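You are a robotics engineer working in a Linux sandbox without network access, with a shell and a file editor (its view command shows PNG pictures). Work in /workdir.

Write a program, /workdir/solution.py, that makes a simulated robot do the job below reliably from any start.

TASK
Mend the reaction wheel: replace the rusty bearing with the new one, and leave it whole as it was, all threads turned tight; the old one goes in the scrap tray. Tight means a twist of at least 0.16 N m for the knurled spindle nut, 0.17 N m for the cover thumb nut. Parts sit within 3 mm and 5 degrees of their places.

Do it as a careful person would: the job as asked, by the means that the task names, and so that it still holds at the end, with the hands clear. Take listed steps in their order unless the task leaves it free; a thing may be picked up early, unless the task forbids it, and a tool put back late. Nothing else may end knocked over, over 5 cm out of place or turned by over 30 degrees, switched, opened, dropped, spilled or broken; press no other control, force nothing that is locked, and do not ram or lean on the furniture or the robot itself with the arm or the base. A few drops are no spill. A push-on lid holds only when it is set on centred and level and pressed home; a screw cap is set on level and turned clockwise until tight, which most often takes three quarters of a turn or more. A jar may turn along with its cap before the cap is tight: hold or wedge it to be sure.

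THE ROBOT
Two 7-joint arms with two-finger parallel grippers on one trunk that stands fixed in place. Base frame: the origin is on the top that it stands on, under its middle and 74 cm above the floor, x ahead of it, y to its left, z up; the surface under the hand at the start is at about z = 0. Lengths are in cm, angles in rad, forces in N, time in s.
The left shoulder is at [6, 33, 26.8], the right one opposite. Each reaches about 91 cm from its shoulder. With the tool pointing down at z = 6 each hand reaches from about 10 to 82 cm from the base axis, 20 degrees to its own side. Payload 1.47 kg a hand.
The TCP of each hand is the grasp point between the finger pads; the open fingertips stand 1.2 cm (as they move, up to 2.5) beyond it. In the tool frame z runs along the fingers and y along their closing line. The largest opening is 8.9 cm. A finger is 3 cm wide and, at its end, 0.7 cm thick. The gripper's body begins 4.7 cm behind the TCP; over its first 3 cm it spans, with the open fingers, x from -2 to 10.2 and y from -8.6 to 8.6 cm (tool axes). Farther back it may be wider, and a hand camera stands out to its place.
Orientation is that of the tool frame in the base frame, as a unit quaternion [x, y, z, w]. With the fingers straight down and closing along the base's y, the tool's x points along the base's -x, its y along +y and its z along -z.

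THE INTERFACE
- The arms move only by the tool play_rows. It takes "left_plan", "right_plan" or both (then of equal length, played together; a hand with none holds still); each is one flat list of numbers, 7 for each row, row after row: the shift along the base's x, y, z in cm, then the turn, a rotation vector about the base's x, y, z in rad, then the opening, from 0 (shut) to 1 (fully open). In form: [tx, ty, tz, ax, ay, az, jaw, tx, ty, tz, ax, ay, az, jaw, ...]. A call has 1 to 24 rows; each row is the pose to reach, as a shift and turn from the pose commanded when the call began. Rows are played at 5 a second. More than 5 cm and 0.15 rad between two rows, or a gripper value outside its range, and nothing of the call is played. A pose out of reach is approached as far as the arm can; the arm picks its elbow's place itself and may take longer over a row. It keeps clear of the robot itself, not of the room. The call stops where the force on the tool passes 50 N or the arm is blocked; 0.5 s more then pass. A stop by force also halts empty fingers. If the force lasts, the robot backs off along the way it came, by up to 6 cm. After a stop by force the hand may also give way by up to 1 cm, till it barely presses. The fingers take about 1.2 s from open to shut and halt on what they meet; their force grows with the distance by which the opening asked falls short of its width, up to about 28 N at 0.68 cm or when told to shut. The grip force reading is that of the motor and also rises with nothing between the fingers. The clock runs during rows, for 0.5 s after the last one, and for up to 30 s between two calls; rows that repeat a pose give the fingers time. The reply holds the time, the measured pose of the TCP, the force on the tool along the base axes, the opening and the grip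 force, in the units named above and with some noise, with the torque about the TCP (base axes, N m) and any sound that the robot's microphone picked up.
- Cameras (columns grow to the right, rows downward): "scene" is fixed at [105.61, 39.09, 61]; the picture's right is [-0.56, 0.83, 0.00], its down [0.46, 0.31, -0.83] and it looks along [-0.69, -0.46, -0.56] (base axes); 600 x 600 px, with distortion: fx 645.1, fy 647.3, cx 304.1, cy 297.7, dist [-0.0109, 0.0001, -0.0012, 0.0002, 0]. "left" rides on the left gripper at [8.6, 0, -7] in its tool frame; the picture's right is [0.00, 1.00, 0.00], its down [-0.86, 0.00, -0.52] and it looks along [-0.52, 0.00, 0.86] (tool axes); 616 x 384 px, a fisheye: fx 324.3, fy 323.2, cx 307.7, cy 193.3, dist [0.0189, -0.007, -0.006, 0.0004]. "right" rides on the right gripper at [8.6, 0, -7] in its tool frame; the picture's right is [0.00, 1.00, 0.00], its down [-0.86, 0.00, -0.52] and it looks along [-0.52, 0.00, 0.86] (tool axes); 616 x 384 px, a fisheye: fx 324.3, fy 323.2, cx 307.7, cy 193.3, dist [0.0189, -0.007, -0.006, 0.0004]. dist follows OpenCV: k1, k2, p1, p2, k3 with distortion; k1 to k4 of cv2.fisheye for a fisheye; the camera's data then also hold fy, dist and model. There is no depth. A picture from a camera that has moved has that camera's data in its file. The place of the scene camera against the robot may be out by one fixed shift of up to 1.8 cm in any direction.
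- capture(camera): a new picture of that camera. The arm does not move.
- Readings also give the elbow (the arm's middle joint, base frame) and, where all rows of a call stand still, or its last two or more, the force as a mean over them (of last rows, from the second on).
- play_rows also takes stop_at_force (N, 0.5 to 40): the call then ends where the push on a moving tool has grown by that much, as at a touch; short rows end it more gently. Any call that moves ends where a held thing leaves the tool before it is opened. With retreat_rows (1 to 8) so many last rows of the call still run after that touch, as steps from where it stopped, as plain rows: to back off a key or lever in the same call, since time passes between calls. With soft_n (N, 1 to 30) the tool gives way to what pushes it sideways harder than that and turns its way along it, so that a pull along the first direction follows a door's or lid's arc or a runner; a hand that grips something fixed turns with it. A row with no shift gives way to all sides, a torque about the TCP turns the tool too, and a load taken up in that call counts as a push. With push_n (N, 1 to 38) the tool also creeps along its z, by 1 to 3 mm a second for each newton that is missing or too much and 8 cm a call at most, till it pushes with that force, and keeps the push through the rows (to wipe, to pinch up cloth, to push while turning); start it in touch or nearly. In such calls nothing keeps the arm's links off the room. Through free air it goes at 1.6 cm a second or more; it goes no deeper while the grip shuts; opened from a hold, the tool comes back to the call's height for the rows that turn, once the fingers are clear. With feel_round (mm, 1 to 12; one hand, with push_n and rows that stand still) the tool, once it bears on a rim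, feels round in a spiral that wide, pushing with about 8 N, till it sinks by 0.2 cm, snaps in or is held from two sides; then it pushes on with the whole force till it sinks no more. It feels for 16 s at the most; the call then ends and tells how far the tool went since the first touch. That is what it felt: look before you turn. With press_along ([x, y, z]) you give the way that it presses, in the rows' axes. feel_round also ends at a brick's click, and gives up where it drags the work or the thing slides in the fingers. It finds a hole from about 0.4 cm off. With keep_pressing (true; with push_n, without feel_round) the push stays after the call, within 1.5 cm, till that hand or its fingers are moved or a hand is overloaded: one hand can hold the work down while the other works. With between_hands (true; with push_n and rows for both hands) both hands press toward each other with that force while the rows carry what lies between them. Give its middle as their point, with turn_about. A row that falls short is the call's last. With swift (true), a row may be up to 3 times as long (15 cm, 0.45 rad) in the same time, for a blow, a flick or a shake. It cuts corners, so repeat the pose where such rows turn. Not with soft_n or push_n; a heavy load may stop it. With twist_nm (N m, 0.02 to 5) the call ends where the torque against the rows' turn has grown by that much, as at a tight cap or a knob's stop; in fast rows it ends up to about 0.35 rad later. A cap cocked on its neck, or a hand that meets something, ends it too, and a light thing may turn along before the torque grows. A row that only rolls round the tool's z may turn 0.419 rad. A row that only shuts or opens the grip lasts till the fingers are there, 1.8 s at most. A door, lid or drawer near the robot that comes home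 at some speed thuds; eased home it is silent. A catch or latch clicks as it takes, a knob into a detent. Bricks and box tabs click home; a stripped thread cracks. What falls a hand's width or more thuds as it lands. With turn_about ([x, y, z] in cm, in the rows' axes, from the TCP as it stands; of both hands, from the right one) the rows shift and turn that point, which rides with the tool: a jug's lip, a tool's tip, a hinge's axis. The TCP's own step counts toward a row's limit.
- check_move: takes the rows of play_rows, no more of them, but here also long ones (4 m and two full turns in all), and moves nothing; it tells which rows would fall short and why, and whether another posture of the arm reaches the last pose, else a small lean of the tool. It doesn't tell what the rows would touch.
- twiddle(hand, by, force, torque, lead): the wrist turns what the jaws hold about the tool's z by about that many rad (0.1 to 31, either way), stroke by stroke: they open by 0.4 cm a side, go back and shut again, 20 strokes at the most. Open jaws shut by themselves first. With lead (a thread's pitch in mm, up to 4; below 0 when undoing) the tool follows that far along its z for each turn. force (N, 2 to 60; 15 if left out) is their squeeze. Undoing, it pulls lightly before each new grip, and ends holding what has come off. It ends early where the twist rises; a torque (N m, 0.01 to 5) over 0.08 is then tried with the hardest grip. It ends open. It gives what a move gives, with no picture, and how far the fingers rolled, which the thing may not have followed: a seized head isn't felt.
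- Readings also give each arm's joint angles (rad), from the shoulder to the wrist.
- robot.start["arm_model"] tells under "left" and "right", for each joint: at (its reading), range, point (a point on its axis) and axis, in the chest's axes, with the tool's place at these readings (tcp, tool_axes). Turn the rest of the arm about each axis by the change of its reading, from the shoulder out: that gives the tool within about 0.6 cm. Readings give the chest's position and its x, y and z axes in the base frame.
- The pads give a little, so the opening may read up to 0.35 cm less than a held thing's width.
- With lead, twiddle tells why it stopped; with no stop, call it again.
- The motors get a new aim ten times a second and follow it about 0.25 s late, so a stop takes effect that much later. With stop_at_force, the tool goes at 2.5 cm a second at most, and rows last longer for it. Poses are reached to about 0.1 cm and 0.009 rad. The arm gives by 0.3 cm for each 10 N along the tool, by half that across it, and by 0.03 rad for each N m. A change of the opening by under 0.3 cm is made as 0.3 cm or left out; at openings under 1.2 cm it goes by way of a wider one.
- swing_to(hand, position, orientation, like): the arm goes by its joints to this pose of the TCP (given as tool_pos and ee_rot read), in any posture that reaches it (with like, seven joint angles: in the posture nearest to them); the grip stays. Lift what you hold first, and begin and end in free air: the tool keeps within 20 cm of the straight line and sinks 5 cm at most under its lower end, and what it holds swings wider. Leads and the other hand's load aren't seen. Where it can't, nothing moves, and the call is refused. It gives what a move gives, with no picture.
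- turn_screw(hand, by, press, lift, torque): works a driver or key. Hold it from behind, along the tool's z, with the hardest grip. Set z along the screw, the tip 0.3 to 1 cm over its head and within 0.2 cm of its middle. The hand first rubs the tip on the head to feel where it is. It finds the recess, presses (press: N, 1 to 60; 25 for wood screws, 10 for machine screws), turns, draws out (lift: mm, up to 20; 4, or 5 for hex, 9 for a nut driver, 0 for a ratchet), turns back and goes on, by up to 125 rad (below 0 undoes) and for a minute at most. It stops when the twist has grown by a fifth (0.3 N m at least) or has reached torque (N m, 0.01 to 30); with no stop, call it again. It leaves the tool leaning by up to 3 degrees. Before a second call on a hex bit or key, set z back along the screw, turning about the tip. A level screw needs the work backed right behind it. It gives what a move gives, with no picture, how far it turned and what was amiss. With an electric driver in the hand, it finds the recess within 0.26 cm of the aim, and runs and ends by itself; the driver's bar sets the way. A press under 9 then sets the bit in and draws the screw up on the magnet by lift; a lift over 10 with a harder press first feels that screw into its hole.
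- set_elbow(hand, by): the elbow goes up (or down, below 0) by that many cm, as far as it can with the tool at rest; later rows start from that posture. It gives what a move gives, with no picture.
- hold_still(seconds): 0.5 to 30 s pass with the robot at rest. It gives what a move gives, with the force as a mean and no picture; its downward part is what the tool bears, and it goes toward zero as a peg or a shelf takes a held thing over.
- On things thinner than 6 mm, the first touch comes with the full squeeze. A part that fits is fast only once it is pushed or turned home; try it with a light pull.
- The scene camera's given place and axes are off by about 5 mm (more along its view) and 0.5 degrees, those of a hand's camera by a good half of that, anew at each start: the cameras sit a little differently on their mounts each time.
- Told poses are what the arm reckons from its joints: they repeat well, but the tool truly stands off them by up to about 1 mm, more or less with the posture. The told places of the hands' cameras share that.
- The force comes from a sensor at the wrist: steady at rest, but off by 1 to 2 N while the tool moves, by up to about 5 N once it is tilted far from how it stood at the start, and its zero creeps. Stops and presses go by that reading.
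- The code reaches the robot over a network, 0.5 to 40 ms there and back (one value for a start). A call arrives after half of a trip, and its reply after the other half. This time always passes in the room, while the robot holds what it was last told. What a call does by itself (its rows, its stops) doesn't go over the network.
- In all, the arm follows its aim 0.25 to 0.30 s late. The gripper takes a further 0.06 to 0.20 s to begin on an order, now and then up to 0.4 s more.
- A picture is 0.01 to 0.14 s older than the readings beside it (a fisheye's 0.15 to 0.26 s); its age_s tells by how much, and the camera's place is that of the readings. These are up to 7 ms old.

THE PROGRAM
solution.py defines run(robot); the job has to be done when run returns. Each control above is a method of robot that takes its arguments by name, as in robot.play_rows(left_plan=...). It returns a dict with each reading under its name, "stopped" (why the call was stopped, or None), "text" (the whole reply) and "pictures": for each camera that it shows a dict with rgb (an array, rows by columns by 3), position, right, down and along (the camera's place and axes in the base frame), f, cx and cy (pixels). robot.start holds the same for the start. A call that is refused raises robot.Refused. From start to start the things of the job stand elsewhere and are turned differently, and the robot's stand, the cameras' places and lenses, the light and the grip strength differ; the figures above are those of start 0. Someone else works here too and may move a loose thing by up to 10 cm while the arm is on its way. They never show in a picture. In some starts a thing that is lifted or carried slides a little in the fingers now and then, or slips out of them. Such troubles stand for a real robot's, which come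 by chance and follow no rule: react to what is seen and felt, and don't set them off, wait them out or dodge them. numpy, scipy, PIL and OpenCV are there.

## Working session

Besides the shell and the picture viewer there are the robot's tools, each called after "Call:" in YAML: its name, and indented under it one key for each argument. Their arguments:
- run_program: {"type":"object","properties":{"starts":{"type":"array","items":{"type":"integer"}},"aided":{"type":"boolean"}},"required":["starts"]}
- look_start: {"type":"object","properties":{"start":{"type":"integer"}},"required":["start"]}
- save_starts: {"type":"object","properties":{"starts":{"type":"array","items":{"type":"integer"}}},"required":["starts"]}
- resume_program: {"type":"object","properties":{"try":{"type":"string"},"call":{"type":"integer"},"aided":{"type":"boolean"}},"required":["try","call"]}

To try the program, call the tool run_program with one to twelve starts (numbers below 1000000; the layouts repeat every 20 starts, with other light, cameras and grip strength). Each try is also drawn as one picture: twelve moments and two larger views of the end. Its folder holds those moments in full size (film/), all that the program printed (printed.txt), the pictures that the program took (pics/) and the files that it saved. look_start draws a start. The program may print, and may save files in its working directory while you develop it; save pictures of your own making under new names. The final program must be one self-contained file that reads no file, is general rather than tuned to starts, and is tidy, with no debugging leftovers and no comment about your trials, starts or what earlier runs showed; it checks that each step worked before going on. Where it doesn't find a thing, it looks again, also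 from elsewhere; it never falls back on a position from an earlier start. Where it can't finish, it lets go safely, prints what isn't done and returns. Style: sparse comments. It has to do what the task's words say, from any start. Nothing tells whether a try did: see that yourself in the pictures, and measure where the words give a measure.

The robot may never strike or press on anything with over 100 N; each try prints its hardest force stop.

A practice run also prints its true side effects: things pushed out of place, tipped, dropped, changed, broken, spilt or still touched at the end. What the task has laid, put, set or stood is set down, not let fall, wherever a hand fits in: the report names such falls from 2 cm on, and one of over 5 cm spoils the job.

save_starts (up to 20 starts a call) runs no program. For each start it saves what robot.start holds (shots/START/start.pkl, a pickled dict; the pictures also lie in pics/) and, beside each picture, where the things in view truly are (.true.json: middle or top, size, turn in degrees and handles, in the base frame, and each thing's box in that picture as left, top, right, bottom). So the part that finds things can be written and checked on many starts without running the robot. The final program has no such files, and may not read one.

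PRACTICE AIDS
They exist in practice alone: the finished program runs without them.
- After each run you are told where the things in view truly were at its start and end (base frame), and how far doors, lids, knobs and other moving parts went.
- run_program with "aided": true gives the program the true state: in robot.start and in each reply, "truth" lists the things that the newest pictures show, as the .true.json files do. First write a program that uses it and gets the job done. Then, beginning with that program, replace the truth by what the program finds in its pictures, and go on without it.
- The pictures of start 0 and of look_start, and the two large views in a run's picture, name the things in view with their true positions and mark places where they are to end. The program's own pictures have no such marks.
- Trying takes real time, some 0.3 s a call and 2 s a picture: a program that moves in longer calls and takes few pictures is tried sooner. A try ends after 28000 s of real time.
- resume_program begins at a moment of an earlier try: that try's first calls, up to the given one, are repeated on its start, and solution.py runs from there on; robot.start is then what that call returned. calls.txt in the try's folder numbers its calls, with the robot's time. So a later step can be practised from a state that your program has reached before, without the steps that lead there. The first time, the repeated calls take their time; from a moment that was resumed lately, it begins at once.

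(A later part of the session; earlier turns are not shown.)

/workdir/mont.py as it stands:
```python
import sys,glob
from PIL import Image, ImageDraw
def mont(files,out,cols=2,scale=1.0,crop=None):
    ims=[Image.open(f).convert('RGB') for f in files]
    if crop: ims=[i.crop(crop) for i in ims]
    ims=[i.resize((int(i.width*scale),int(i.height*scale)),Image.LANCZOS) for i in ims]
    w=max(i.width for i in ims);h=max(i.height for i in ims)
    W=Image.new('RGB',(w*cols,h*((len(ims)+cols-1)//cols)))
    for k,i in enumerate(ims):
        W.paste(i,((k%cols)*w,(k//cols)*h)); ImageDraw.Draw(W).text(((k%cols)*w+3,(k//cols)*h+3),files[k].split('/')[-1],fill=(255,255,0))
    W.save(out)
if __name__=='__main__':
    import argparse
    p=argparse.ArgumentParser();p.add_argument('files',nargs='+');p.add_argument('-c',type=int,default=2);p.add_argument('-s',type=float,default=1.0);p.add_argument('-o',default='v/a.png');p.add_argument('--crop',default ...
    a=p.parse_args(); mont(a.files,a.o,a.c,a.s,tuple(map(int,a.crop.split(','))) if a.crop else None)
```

Call:
run_program:
  starts: [7,3,9,2,13,1]
  aided: true

```text
start 7: the program ran to its end; ended at 27 s after 117 calls; force stops 0; side effects: none; picture: runs/014_start7/film.png
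truly, at the start (base frame, cm): new bearing middle [20.0, -13.2, 0.7], turned -2.0 degrees; domed wheel cover middle [8.7, -10.5, 6.9], turned 90.0 degrees; cover thumb nut middle [8.7, -17.3, 6.6], turned 90.0 degrees; cover thumb nut middle [8.7, -3.7, 6.6], turned 90.0 degrees; scrap top [11.4, 12.7, 0.4], turned -145.0 degrees
truly, at the end (base frame, cm): new bearing middle [20.0, -13.2, 0.7], turned -2.0 degrees; domed wheel cover middle [8.7, -10.5, 6.9], turned 90.0 degrees; cover thumb nut middle [8.7, -17.3, 6.6], turned 90.0 degrees; cover thumb nut middle [8.7, -3.7, 6.6], turned 90.0 degrees; scrap top [11.4, 12.7, 0.4], turned -145.0 degrees; scrap tray middle [11.4, 12.7, 1.3], turned -145.0 degrees; leaflet middle [-19.1, -4.0, 13.3], turned 83.0 degrees
left nutA r=50 ......... ['the arm would meet the other arm'] 9.4s
left nutB r=37 o.ooooooo ["the arm would meet the robot's body"] 2.2s
left hub r=44 o.o..o.oo ['the arm would meet the other arm'] 5.9s
left bear r=48 ooooooooo [] 1.4s
left tray r=21 ooooooooo [] 5.7s
right nutA r=16 .oooooooo ['joint 4, 7 at its end '] 5.5s
right nutB r=29 oooooo.oo ["the arm would meet the robot's body"] 1.9s
right hub r=23 ooooooooo [] 4.5s
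right bear r=24 ooooooooo [] 3.2s
right tray r=46 oo....... ['the arm would meet the other arm'] 7.9s
main right
[-24. -34.  29.] 1.421 -2.4
[-20. -42.  38.] 0.042 -0.8
[-14. -47.  44.] -1.337 0.8
[ -4. -49.  50.] -2.672 2.4

start 3: the program ran to its end; ended at 30 s after 118 calls; force stops 0; side effects: none; picture: runs/014_start3/film.png
truly, at the start (base frame, cm): new bearing middle [21.1, 26.2, 0.7], turned -132.0 degrees; domed wheel cover middle [21.3, 10.5, 6.9], turned -90.0 degrees; cover thumb nut middle [21.3, 17.3, 6.6], turned -90.0 degrees; cover thumb nut middle [21.3, 3.7, 6.6], turned -90.0 degrees; scrap top [18.8, -22.1, 0.4], turned -84.0 degrees; leaflet middle [51.4, 1.7, 13.3], turned -92.0 degrees; scrap tray middle [18.8, -22.1, 1.3], turned -84.0 degrees
truly, at the end (base frame, cm): new bearing middle [21.1, 26.2, 0.7], turned -132.0 degrees; domed wheel cover middle [21.3, 10.5, 6.9], turned -90.0 degrees; cover thumb nut middle [21.3, 17.3, 6.6], turned -90.0 degrees; cover thumb nut middle [21.3, 3.7, 6.6], turned -90.0 degrees; scrap top [18.8, -22.1, 0.4], turned -84.0 degrees; leaflet middle [51.4, 1.7, 13.3], turned -92.0 degrees; scrap tray middle [18.8, -22.1, 1.3], turned -84.0 degrees
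left nutA r=22 ooooooooo [] 3.6s
left nutB r=33 ooooooooo [] 1.2s
left hub r=27 ooooooooo [] 2.1s
left bear r=17 ......... ['joint 4, 7 at its end ', 'joint 2, 4 at its end '] 5.0s
left tray r=57 ......... ['the arm would meet the other arm'] 9.9s
right nutA r=53 oooooo.oo ['the arm would meet the other arm'] 2.3s
right nutB r=40 ooooooooo [] 1.4s
right hub r=46 ooooooooo [] 1.6s
right bear r=61 .ooo..... ['the arm would meet the other arm'] 7.1s
right tray r=17 ......... ['joint 2, 4 at its end ', 'joint 4, 7 at its end '] 5.5s
main left
[-1. 44. 53.] -2.382 -2.4
[-5. 39. 54.] -0.995 -0.8
[-12.  36.  51.] 0.403 0.8
[-16.  29.  46.] 1.745 2.4

start 9: the program ran to its end; ended at 27 s after 117 calls; force stops 0; side effects: none; picture: runs/014_start9/film.png
truly, at the start (base frame, cm): new bearing middle [70.9, -1.9, 0.7], turned -11.0 degrees; domed wheel cover middle [55.5, 3.7, 6.9], turned -180.0 degrees; cover thumb nut middle [62.3, 3.7, 6.6], turned -180.0 degrees; cover thumb nut middle [48.7, 3.7, 6.6], turned -180.0 degrees; scrap top [29.5, -1.1, 0.4], turned -160.0 degrees; scrap tray middle [29.5, -1.1, 1.3], turned -160.0 degrees; leaflet middle [60.1, -19.8, 13.3], turned 177.0 degrees
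truly, at the end (base frame, cm): new bearing middle [70.9, -1.9, 0.7], turned -11.0 degrees; domed wheel cover middle [55.5, 3.7, 6.9], turned -180.0 degrees; cover thumb nut middle [62.3, 3.7, 6.6], turned -180.0 degrees; cover thumb nut middle [48.7, 3.7, 6.6], turned -180.0 degrees; scrap top [29.5, -1.1, 0.4], turned -160.0 degrees; leaflet middle [60.1, -19.8, 13.3], turned 177.0 degrees; scrap tray middle [29.5, -1.1, 1.3], turned -160.0 degrees; wiring chart middle [55.5, -53.6, 13.3], turned 0.0 degrees
left nutA r=63 ooooooooo [] 1.2s
left nutB r=52 ooooooooo [] 1.5s
left hub r=58 ooooooooo [] 1.2s
left bear r=74 ......... ['the arm is stretched'] 8.7s
left tray r=41 ooooooooo [] 1.3s
right nutA r=67 ......... ['the arm is stretched'] 5.7s
right nutB r=56 ooooooooo [] 1.2s
right hub r=62 ooooooooo [] 1.3s
right bear r=72 ......... ['the arm is stretched'] 7.8s
right tray r=40 ooooooooo [] 1.3s
main left
[21. 27. 52.] -2.323 -2.4
[21. 25. 51.] -0.78 -0.8
[19. 23. 52.] 0.731 0.8
[19. 20. 50.] 2.243 2.4

start 2: the program ran to its end; ended at 23 s after 99 calls; force stops 0; side effects: none; picture: runs/014_start2/film.png
truly, at the start (base frame, cm): new bearing middle [25.8, 5.3, 0.7], turned 6.0 degrees; domed wheel cover middle [44.5, -3.7, 6.9], turned 0.0 degrees; cover thumb nut middle [37.7, -3.7, 6.6], turned 0.0 degrees; cover thumb nut middle [51.3, -3.7, 6.6], turned 0.0 degrees; scrap top [76.0, -8.7, 0.4], turned 1.0 degrees; leaflet middle [56.4, 26.5, 13.3], turned -4.0 degrees
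truly, at the end (base frame, cm): new bearing middle [25.8, 5.3, 0.7], turned 6.0 degrees; domed wheel cover middle [44.5, -3.7, 6.9], turned 0.0 degrees; cover thumb nut middle [37.7, -3.7, 6.6], turned 0.0 degrees; cover thumb nut middle [51.3, -3.7, 6.6], turned 0.0 degrees; scrap top [76.0, -8.7, 0.4], turned 1.0 degrees; leaflet middle [56.4, 26.5, 13.3], turned -4.0 degrees; scrap tray middle [76.0, -8.7, 1.3], turned 1.0 degrees; wiring chart middle [44.5, 53.6, 13.3], turned 180.0 degrees
left nutA r=48 ooooooooo [] 1.0s
left nutB r=58 ooooooooo [] 1.1s
left hub r=53 ooooooooo [] 1.1s
left bear r=34 ooooooooo [] 1.2s
right nutA r=43 ooooooooo [] 1.1s
right nutB r=54 ooooooooo [] 1.1s
right hub r=48 ooooooooo [] 1.1s
right bear r=43 ooooooooo [] 1.7s
main right
[ 13. -29.  55.] 2.435 -2.4
[ 15. -29.  55.] 0.876 -0.8
[ 14. -29.  55.] -0.731 0.8
[ 16. -30.  55.] -2.267 2.4

start 13: the program ran to its end; ended at 27 s after 117 calls; force stops 0; side effects: none; picture: runs/014_start13/film.png
truly, at the start (base frame, cm): new bearing middle [29.6, 21.5, 0.7], turned -69.0 degrees; domed wheel cover middle [22.5, 13.6, 6.9], turned -135.0 degrees; cover thumb nut middle [27.3, 18.4, 6.6], turned -135.0 degrees; cover thumb nut middle [17.7, 8.8, 6.6], turned -135.0 degrees; scrap top [9.7, -17.4, 0.4], turned -150.0 degrees; leaflet middle [44.7, -3.1, 13.3], turned -146.0 degrees; wiring chart middle [63.0, -27.0, 13.3], turned 45.0 degrees
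truly, at the end (base frame, cm): new bearing middle [29.6, 21.5, 0.7], turned -69.0 degrees; domed wheel cover middle [22.5, 13.6, 6.9], turned -135.0 degrees; cover thumb nut middle [27.3, 18.4, 6.6], turned -135.0 degrees; cover thumb nut middle [17.7, 8.8, 6.6], turned -135.0 degrees; scrap top [9.7, -17.4, 0.4], turned -150.0 degrees; leaflet middle [44.7, -3.1, 13.3], turned -146.0 degrees; scrap tray middle [9.7, -17.4, 1.3], turned -150.0 degrees
left nutA r=26 ooooooooo [] 1.4s
left nutB r=27 ooooooooo [] 0.9s
left hub r=25 ooooooooo [] 1.8s
left bear r=26 ooooooooo [] 1.5s
left tray r=51 ......... ['the arm would meet the other arm'] 9.0s
right nutA r=56 ooooooooo [] 1.3s
right nutB r=43 ooooooooo [] 1.4s
right hub r=49 ooooooooo [] 1.4s
right bear r=59 ooooooooo [] 1.3s
right tray r=16 ......... ['joint 2, 4 at its end ', 'joint 4, 7 at its end '] 6.0s
main right
[ -8. -16.  47.] 1.794 -2.4
[ -3. -18.  51.] 0.346 -0.8
[  3. -22.  54.] -1.005 0.8
[  4. -21.  54.] -2.597 2.4

start 1: the program ran to its end; ended at 31 s after 117 calls; force stops 0; side effects: none; picture: runs/014_start1/film.png
truly, at the start (base frame, cm): new bearing middle [54.2, 34.7, 0.7], turned 31.0 degrees; domed wheel cover middle [29.6, 20.6, 6.9], turned -135.0 degrees; cover thumb nut middle [34.4, 25.5, 6.6], turned -135.0 degrees; cover thumb nut middle [24.7, 15.8, 6.6], turned -135.0 degrees; scrap top [14.6, -3.8, 0.4], turned -162.0 degrees; leaflet middle [52.5, 10.0, 13.3], turned -127.0 degrees; scrap tray middle [14.6, -3.8, 1.3], turned -162.0 degrees
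truly, at the end (base frame, cm): new bearing middle [54.2, 34.7, 0.7], turned 31.0 degrees; domed wheel cover middle [29.6, 20.6, 6.9], turned -135.0 degrees; cover thumb nut middle [34.4, 25.5, 6.6], turned -135.0 degrees; cover thumb nut middle [24.7, 15.8, 6.6], turned -135.0 degrees; scrap top [14.6, -3.8, 0.4], turned -162.0 degrees; leaflet middle [52.5, 10.0, 13.3], turned -127.0 degrees; scrap tray middle [14.6, -3.8, 1.3], turned -162.0 degrees
left nutA r=29 ooooooooo [] 1.5s
left nutB r=25 ooooooooo [] 1.2s
left hub r=27 ooooooooo [] 1.2s
left bear r=48 ooooooooo [] 1.3s
left tray r=38 ooooooooo [] 1.3s
right nutA r=65 ooooooooo [] 1.6s
right nutB r=52 ooooooooo [] 1.4s
right hub r=59 ooooooooo [] 1.4s
right bear r=83 ......... ['the arm is stretched'] 9.3s
right tray r=30 ooooooooo [] 1.2s
main right
[ 21. -20.  49.] 2.704 -2.4
[ 26. -21.  45.] 1.267 -0.8
[ 28. -22.  43.] -0.269 0.8
[ 31. -22.  38.] -1.784 2.4
```

```bash
cd /workdir; python3 mont.py $(ls runs/014_start7/pics/*.png | tail -12) -c 4 -s 0.75
```

```text
(no output)
```

View /workdir/v/a.png

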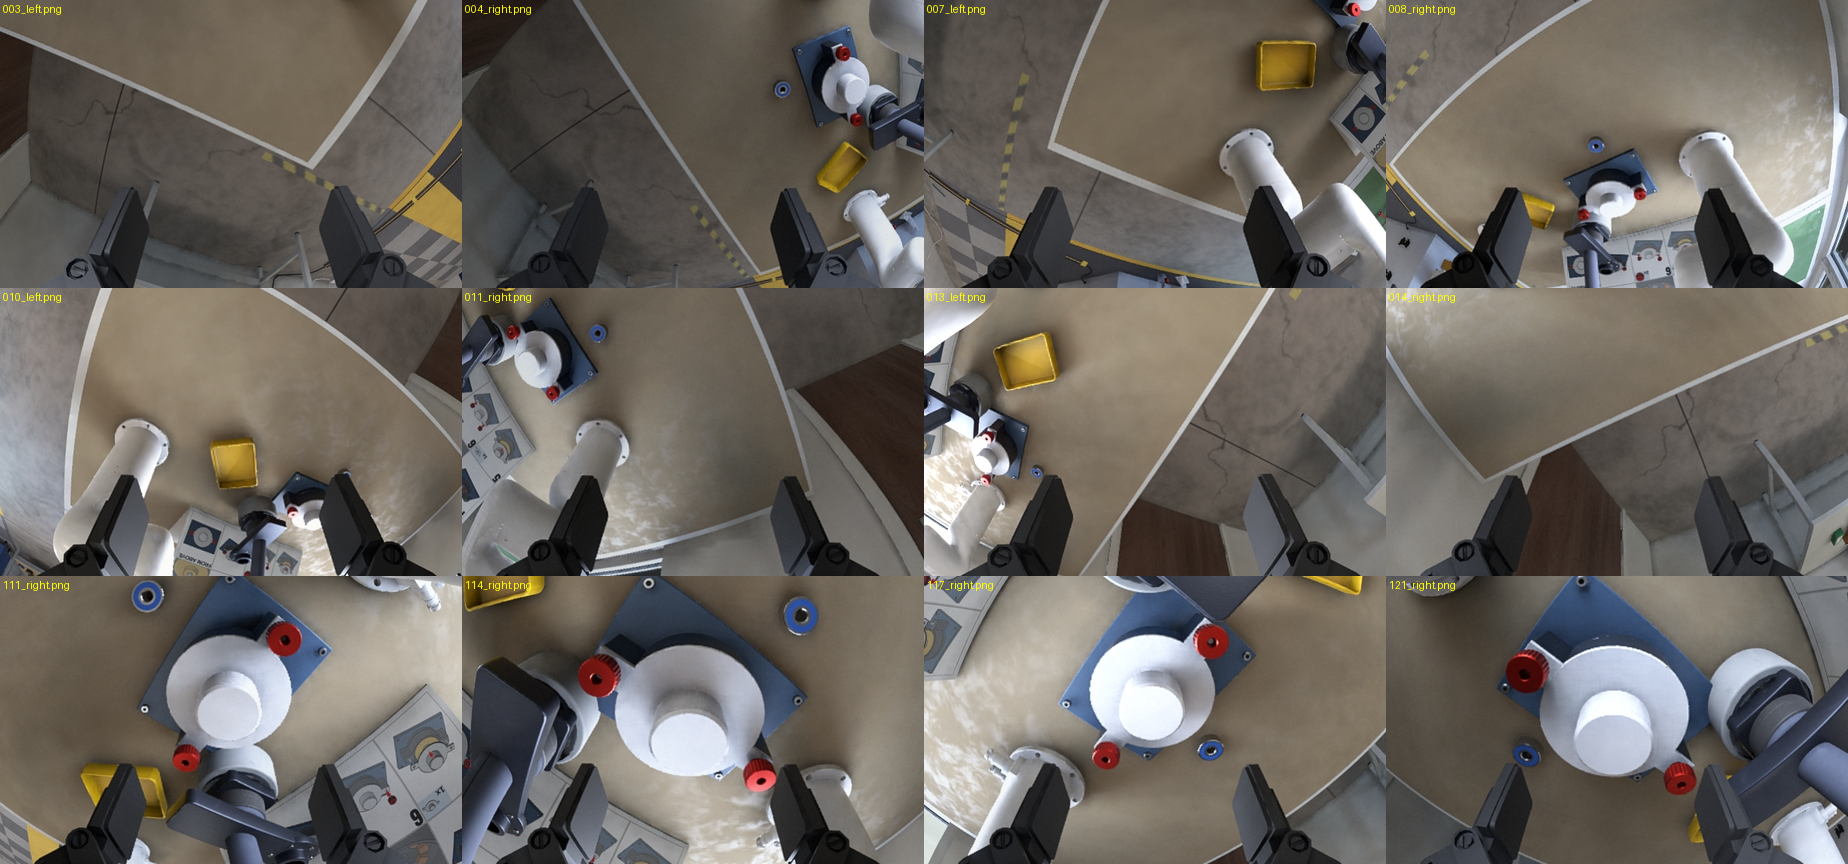

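```bash
cd /workdir; ls; ls runs; cat src/a_head.py; cat geo.py; cat mont.py
```

```text
__pycache__
dev.py
geo.py
mont.py
pics
runs
shots
solution.py
src
start0
survey_test.py
v
002_start7
003_start12
004_start12
005_start12
006_start12
007_start12
008_start12
009_start12
010_start12
011_start12
012_start12
013_start12
013_start35
013_start52
014_start1
014_start13
014_start2
014_start3
014_start7
014_start9
"""Replaces the bearing of the reaction wheel. Lengths in cm, angles in rad, forces in N."""
import math
import re

import cv2
import numpy as np
from scipy import ndimage
from scipy.spatial.transform import Rotation

PI = math.pi
UP = np.array([0.0, 0.0, 1.0])


class Trouble(Exception):
    """A step did not work."""


class Slipped(Trouble):
    """The held part left the fingers."""


def wrap(angle, period=2 * PI):
    return (angle + period / 2) % period - period / 2


def norm(v):
    return float(np.linalg.norm(v))


def turn(vector):
    return Rotation.from_rotvec(vector).as_matrix()


def about_z(angle):
    return turn([0.0, 0.0, angle])


def rotvec(matrix):
    return Rotation.from_matrix(matrix).as_rotvec()


def ray(angle):
    return np.array([math.cos(angle), math.sin(angle), 0.0])


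def bearing_of(v):
    return math.atan2(v[1], v[0])


def at(point, z):
    return np.array([point[0], point[1], z], float)


def gap(a, b):
    return math.hypot(a[0] - b[0], a[1] - b[1])


import numpy as np, json, pickle, cv2
from PIL import Image
def load(path):
    d=json.load(open(path.replace('.png','.json')))
    for k in ('position','right','down','along','dist'): d[k]=np.array(d[k],float)
    d['rgb']=np.array(Image.open(path).convert('RGB')); return d
def project(c,P):
    Q=(np.asarray(P,float)-c['position'])@np.array([c['right'],c['down'],c['along']]).T
    x,y,z=Q[...,0],Q[...,1],Q[...,2]; k=c['dist']
    if c['model']=='fisheye':
        r=np.hypot(x,y)+1e-9; t=np.arctan2(r,z); t2=t*t
        s=t*(1+t2*(k[0]+t2*(k[1]+t2*(k[2]+t2*k[3]))))/r; u,v=x*s,y*s; ok=t<1.3
    else:
        ok=z>1; z=np.where(ok,z,1); a,b=x/z,y/z; r2=a*a+b*b; s=1+r2*(k[0]+r2*(k[1]+r2*k[4]))
        u=a*s+2*k[2]*a*b+k[3]*(r2+2*a*a); v=b*s+k[2]*(r2+2*b*b)+2*k[3]*a*b; ok&=r2<1
    return np.stack([np.where(ok,c['cx']+c['f']*u,-1e4),np.where(ok,c['cy']+c['fy']*v,-1e4)],-1)
def truth(s):
    T={}
    for c in ['scene','left','right']:
        for t in json.load(open(f'shots/{s}/pics/000_{c}.true.json'))['things']:
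            T.setdefault(t['name'],{})[tuple(t.get('centre',t.get('top')))]=t
    return {k:list(v.values()) for k,v in T.items()}
import sys,glob
from PIL import Image, ImageDraw
def mont(files,out,cols=2,scale=1.0,crop=None):
    ims=[Image.open(f).convert('RGB') for f in files]
    if crop: ims=[i.crop(crop) for i in ims]
    ims=[i.resize((int(i.width*scale),int(i.height*scale)),Image.LANCZOS) for i in ims]
    w=max(i.width for i in ims);h=max(i.height for i in ims)
    W=Image.new('RGB',(w*cols,h*((len(ims)+cols-1)//cols)))
    for k,i in enumerate(ims):
        W.paste(i,((k%cols)*w,(k//cols)*h)); ImageDraw.Draw(W).text(((k%cols)*w+3,(k//cols)*h+3),files[k].split('/')[-1],fill=(255,255,0))
    W.save(out)
if __name__=='__main__':
    import argparse
    p=argparse.ArgumentParser();p.add_argument('files',nargs='+');p.add_argument('-c',type=int,default=2);p.add_argument('-s',type=float,default=1.0);p.add_argument('-o',default='v/a.png');p.add_argument('--crop',default=None)
    a=p.parse_args(); mont(a.files,a.o,a.c,a.s,tuple(map(int,a.crop.split(','))) if a.crop else None)
```

```bash
cd /workdir; cat survey_test.py; cat dev.py
```

```text
import sys; sys.path.insert(0,'/workdir')
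exec(open('/workdir/src/a_head.py').read())
import time, json
FLIP=np.diag([1.,-1,-1])
class A:
    def __init__(s,robot,h):
        s.r=robot; s.h=h; s.side=1 if h=='left' else -1; s.sh=np.array([6,33.*s.side,26.8]); o=robot.start
        s.p=np.array(o[h+'_tool_pos']); R=Rotation.from_quat(o[h+'_ee_rot']).as_matrix()
        g=s.az(s.p)+s.side*o[h+'_joint angles'][6]; s.psi=g+wrap(bearing_of(R[:,0])-g); s.jaw=1.
    def az(s,p): return bearing_of(p-s.sh)
    def polar(s,r,a,z): return at(s.sh+r*ray(a),z)
    def path(s,p,phi,n=None,p0=None,psi0=None):
        p0=s.p if p0 is None else p0; psi0=s.psi if psi0 is None else psi0
        a=np.array([gap(p0,s.sh),s.az(p0),p0[2],psi0]); b=np.array([gap(p,s.sh),s.az(p),p[2],s.az(p)+phi])
        L=math.hypot(math.hypot(b[0]-a[0],b[2]-a[2]),max(a[0],b[0])*(b[1]-a[1]))
        n=n or max(1,int(np.ceil(max(L/4,abs(b[3]-a[3])/(0.14 if L>0.01 else 0.4)))))
        return [(s.polar(*q[:3]),q[3]) for q in (a+(b-a)*(i+1)/n for i in range(n))]
    def rows(s,P): return [float(x) for p,psi in P for x in (*(p-s.p),0,0,psi-s.psi,s.jaw)]
def play(robot,plans):
    n=len(list(plans.values())[0])
    for i in range(0,n,24):
        o=robot.play_rows(**{a.h+'_plan':a.rows(P[i:i+24]) for a,P in plans.items()})
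        for a,P in plans.items(): a.p,a.psi=P[i:i+24][-1]
        if o['stopped'] or 'out of reach' in o['text']: print('!!',o['text'].split('chest axes')[-1][60:]); raise SystemExit
    return o
def both(robot,T):
    n=max(len(a.path(*t)) for a,t in T.items())
    return play(robot,{a:a.path(*t,n=n) for a,t in T.items()})
def run(robot):
    L,R=A(robot,'left'),A(robot,'right'); tr={}
    def see(h):
        o=robot.capture(camera=h)
        for t in o['truth']: tr.setdefault(t['name'],{})[tuple(t.get('centre',t.get('top')))]=t
    for t in robot.start['truth']: tr.setdefault(t['name'],{})[tuple(t.get('centre',t.get('top')))]=t
    sg={a:np.sign(a.psi-a.az(a.p)) for a in (L,R)}
    both(robot,{a:(at(a.p,max(a.p[2],33)),a.psi-a.az(a.p)) for a in (L,R)})
    for phi in (2.36,0.79,-0.79,-2.36):
        o=both(robot,{a:(a.polar(28,-0.3*a.side,36),phi*sg[a]) for a in (L,R)})
        see('left'); see('right')
    c=np.array(list(tr['domed wheel cover'])[0]); nuts=[np.array(k) for k in tr['cover thumb nut']]
    both(robot,{a:(a.polar(26,0.35*a.side,38),0) for a in (L,R)})
    sites={'nutA':at(nuts[0],8.5),'nutB':at(nuts[-1],8.5),'hub':at(c,5.4)}
    if 'new bearing' in tr: sites['bear']=at(list(tr['new bearing'])[0],2.7)
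    if 'scrap tray' in tr: sites['tray']=at(list(tr['scrap tray'])[0],3.0)
    res={}
    for a in (L,R):
        for k,p in sites.items():
            t=time.time(); s=''; why=set()
            for phi in np.arange(-2.4,2.5,0.6):
                P=a.path(at(p,30),phi,n=5)+[(p,a.az(p)+phi)]
                a.jaw=0.5
                o=robot.check_move(**{a.h+'_plan':a.rows(P)}); a.jaw=1.
                ok='would fall short' not in o['text']; s+='o' if ok else '.'
                if not ok: why|=set(re.findall(r'row \d+: ([^;(]*)',o['text']))
            res[a.h,k]=s
            print(a.h,k,'r=%.0f'%gap(p,a.sh),s,list(why),'%.1fs'%(time.time()-t))
    json.dump({k:list(v.values()) for k,v in tr.items()},open('truth.json','w'))
    a=max((L,R),key=lambda a:(min(res[a.h,k].count('o') for k in ('nutA','nutB','hub')),-abs(gap(c,a.sh)-45)))
    print('main',a.h)
    ok=[phi for phi,x in zip(np.arange(-2.4,2.5,0.6),res[a.h,'hub']) if x=='o']
    if not ok: return
    play(robot,{a:a.path(at(c,30),ok[0])})
    for phi,z in zip(np.linspace(ok[0],ok[-1],4),(17,13,17,13)):
        play(robot,{a:a.path(a.p,phi)})
        P=a.path(at(c,z),phi); o=play(robot,{a:P+P[-1:]}); see(a.h)
        print(np.round(o[a.h+'_elbow']),o[a.h+'_joint angles'][6],round(phi,2))
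import os, sys, time
import numpy as np
from scipy.spatial.transform import Rotation as Rot
np.set_printoptions(precision=2,suppress=True)
DOWN = Rot.from_quat([0,1,0,0])
def ori(yaw): return Rot.from_rotvec([0,0,yaw])*DOWN
STD={'time_s','chest position','chest axes','truth','pictures','text','stopped'}
class H:
    quiet=False
    def __init__(s, robot, hand, jaw=None):
        s.r=robot; s.h=hand; s.last=robot.start; s.sync(robot.start)
        s.jaw=robot.start[hand+'_grip_width']/8.88 if jaw is None else jaw
        s.jaw=min(1,s.jaw)
    def sync(s,o):
        s.p=np.array(o[s.h+'_tool_pos']); s.R=Rot.from_quat(o[s.h+'_ee_rot'])
    def yaw(s,o=None):
        R=s.R if o is None else Rot.from_quat(o[s.h+'_ee_rot'])
        return (R*DOWN.inv()).as_rotvec()
    def rep(s,tag,o,t):
        h=s.h; s.last=o
        extra={k:v for k,v in o.items() if k not in STD and not k.startswith(('left_','right_')) and 'joints allow' not in k}
        if s.quiet and not o['stopped']: return
        print(tag,o['time_s'],*o[h+'_tool_pos'],'yaw %.2f'%s.yaw(o)[2],'F',*o[h+'_wrist_force'],'Tz',o[h+'_wrist_torque'][2],'w',o[h+'_grip_width'],'j7 %.2f'%o[h+'_joint angles'][6],'el',*np.round(o[h+'_elbow']).astype(int),(o['stopped'] or '')[:70],{k[:30]:str(v)[:200] for k,v in extra.items() if not k.startswith('stop')} or '')
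    def rows(s,rows,**kw):
        t=time.time()
        o=s.r.play_rows(**{s.h+'_plan':[float(x) for r in rows for x in r]},**kw)
        r=rows[-1]; s.p=s.p+np.array(r[:3]); s.R=Rot.from_rotvec(r[3:6])*s.R; s.jaw=r[6]
        if o['stopped'] or 'push_n' in kw or 'soft_n' in kw: s.sync(o)
        if 'out of reach' in o['text']: s.rep('rows',o,t); raise RuntimeError('reach')
        s.rep('rows',o,t); return o
    def go(s,p=None,R=None,jaw=None,step=4.0,hold=0,astep=0.14,**kw):
        p=s.p if p is None else np.array(p,float); R=s.R if R is None else R
        jaw=s.jaw if jaw is None else jaw
        d=p-s.p; w=(R*s.R.inv()).as_rotvec()
        n=max(1,int(np.ceil(max(np.linalg.norm(d)/step,np.linalg.norm(w)/astep))))
        rows=[list(d*(i+1)/n)+list(w*(i+1)/n)+[jaw] for i in range(n)]
        rows+= [rows[-1]]*hold
        return s.rows(rows,**kw)
    def up(s,dz,**kw): return s.go(s.p+[0,0,dz],**kw)
    def roll(s,a,dz=0,astep=0.41,**kw):
        n=int(np.ceil(abs(a)/astep))
        return s.rows([[0,0,dz*(i+1)/n,0,0,a*(i+1)/n,s.jaw] for i in range(n)],**kw)
    def grip(s,w): return s.go(jaw=w/8.88)
    def twiddle(s,**kw):
        t=time.time(); o=s.r.twiddle(hand=s.h,**kw); s.sync(o); s.rep('twiddle',o,t); return o
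    def look(s,names=(),cam=None):
        o=s.r.capture(camera=cam or s.h)
        for t in o.get('truth',[]):
            if names=='all' or any(n in t['name'] for n in names): print('    ',t['name'],t.get('centre',t.get('top')),t['size'],t['yaw'],t.get('tilt'),{k:v for k,v in t.items() if k not in('name','centre','top','size','yaw','tilt','foot_top_z')} or '')
        return o

def unscrew(L,stroke,w,name,n=14):
    for k in range(n):
        L.quiet=True
        L.grip(0)
        L.roll(stroke,dz=0.1*stroke/6.283)
        L.quiet=False
        o=L.up(0.2,hold=2)
        L.quiet=True
        if k%2: L.look([name])
        if o[L.h+'_wrist_force'][2]>-1.5:
            L.quiet=False
            return True
        L.up(-0.2)
        L.grip(w)
        L.roll(-stroke)
    L.quiet=False

def T(L,name,cam=None):
    o=L.look([name],cam=cam)
    return [np.array(t['centre']) for t in o['truth'] if name in t['name']]
def fine(L,p,n=3,tol=0.03):
    q=L.quiet; L.quiet=True
    p=np.array(p,float)
    o=L.go(p,hold=1)
    for i in range(n):
        e=p-np.array(o[L.h+'_tool_pos'])
        print('   err',e)
        if np.abs(e[:2]).max()<tol: break
        o=L.go(L.p+e*0.8,hold=1)
    L.quiet=q
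```

```bash
cd /workdir; python3 mont.py runs/014_start1/pics/*.png -c 3 -s 0.9; ls runs/014_start1/pics; cat runs/014_start1/truth.json | head -c 3000; echo; cat runs/014_start1/pics/*_left.json | head -c 700
```

```text
000_left.json
000_left.png
000_right.json
000_right.png
000_scene.json
000_scene.png
003_left.json
003_left.png
004_right.json
004_right.png
006_left.json
006_left.png
007_right.json
007_right.png
010_left.json
010_left.png
011_right.json
011_right.png
013_left.json
013_left.png
014_right.json
014_right.png
111_right.json
111_right.png
114_right.json
114_right.png
118_right.json
118_right.png
121_right.json
121_right.png
{"new bearing": [{"name": "new bearing", "centre": [54.2, 34.7, 0.7], "size": [3.2, 3.2, 1.4], "yaw": 31.0, "tilt": 0, "foot_top_z": [0.0, 1.4]}], "domed wheel cover": [{"name": "domed wheel cover", "centre": [29.6, 20.6, 6.9], "size": [15.8, 10.8, 3.3], "yaw": -135.0, "tilt": 0, "foot_top_z": [5.2, 8.5]}], "cover thumb nut": [{"name": "cover thumb nut", "centre": [34.4, 25.5, 6.6], "size": [2.4, 2.4, 2.0], "yaw": -135.0, "tilt": 0, "foot_top_z": [5.6, 7.6]}, {"name": "cover thumb nut", "centre": [24.7, 15.8, 6.6], "size": [2.4, 2.4, 2.0], "yaw": -135.0, "tilt": 0, "foot_top_z": [5.6, 7.6]}], "scrap": [{"name": "scrap", "top": [14.6, -3.8, 0.4], "size": [11.4, 8.4], "yaw": -162.0}], "leaflet": [{"name": "leaflet", "centre": [52.5, 10.0, 13.3], "size": [42.0, 19.3, 26.5], "yaw": -127.0, "tilt": 0, "foot_top_z": [0.0, 26.5]}], "scrap tray": [{"name": "scrap tray", "centre": [14.6, -3.8, 1.3], "size": [12.0, 9.0, 2.5], "yaw": -162.0, "tilt": 0, "foot_top_z": [0.0, 2.5]}]}
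{"position": [28.05, 40.87, 43.94], "right": [-0.0, 1.0, -0.001], "down": [0.8565, 0.0005, 0.5161], "along": [0.5161, -0.0008, -0.8565], "f": 324.3, "cx": 307.7, "cy": 193.3, "fy": 323.2, "dist": [0.0189, -0.007, -0.006, 0.0004], "model": "fisheye", "age_s": 0.194}{"position": [28.64, 32.28, 43.02], "right": [0.8813, 0.4726, -0.0015], "down": [0.4059, -0.7554, 0.5143], "along": [0.2419, -0.4539, -0.8576], "f": 324.3, "cx": 307.7, "cy": 193.3, "fy": 323.2, "dist": [0.0189, -0.007, -0.006, 0.0004], "model": "fisheye", "age_s": 0.189}{"position": [40.37, 28.76, 43.06], "right": [0.4651, -0.8853, 0.0001], "down": [-0.7568, -0.3974, 0.5191], "along": [-0.4594, -0.2414, -0.8548], "f": 324.3, "cx":
```

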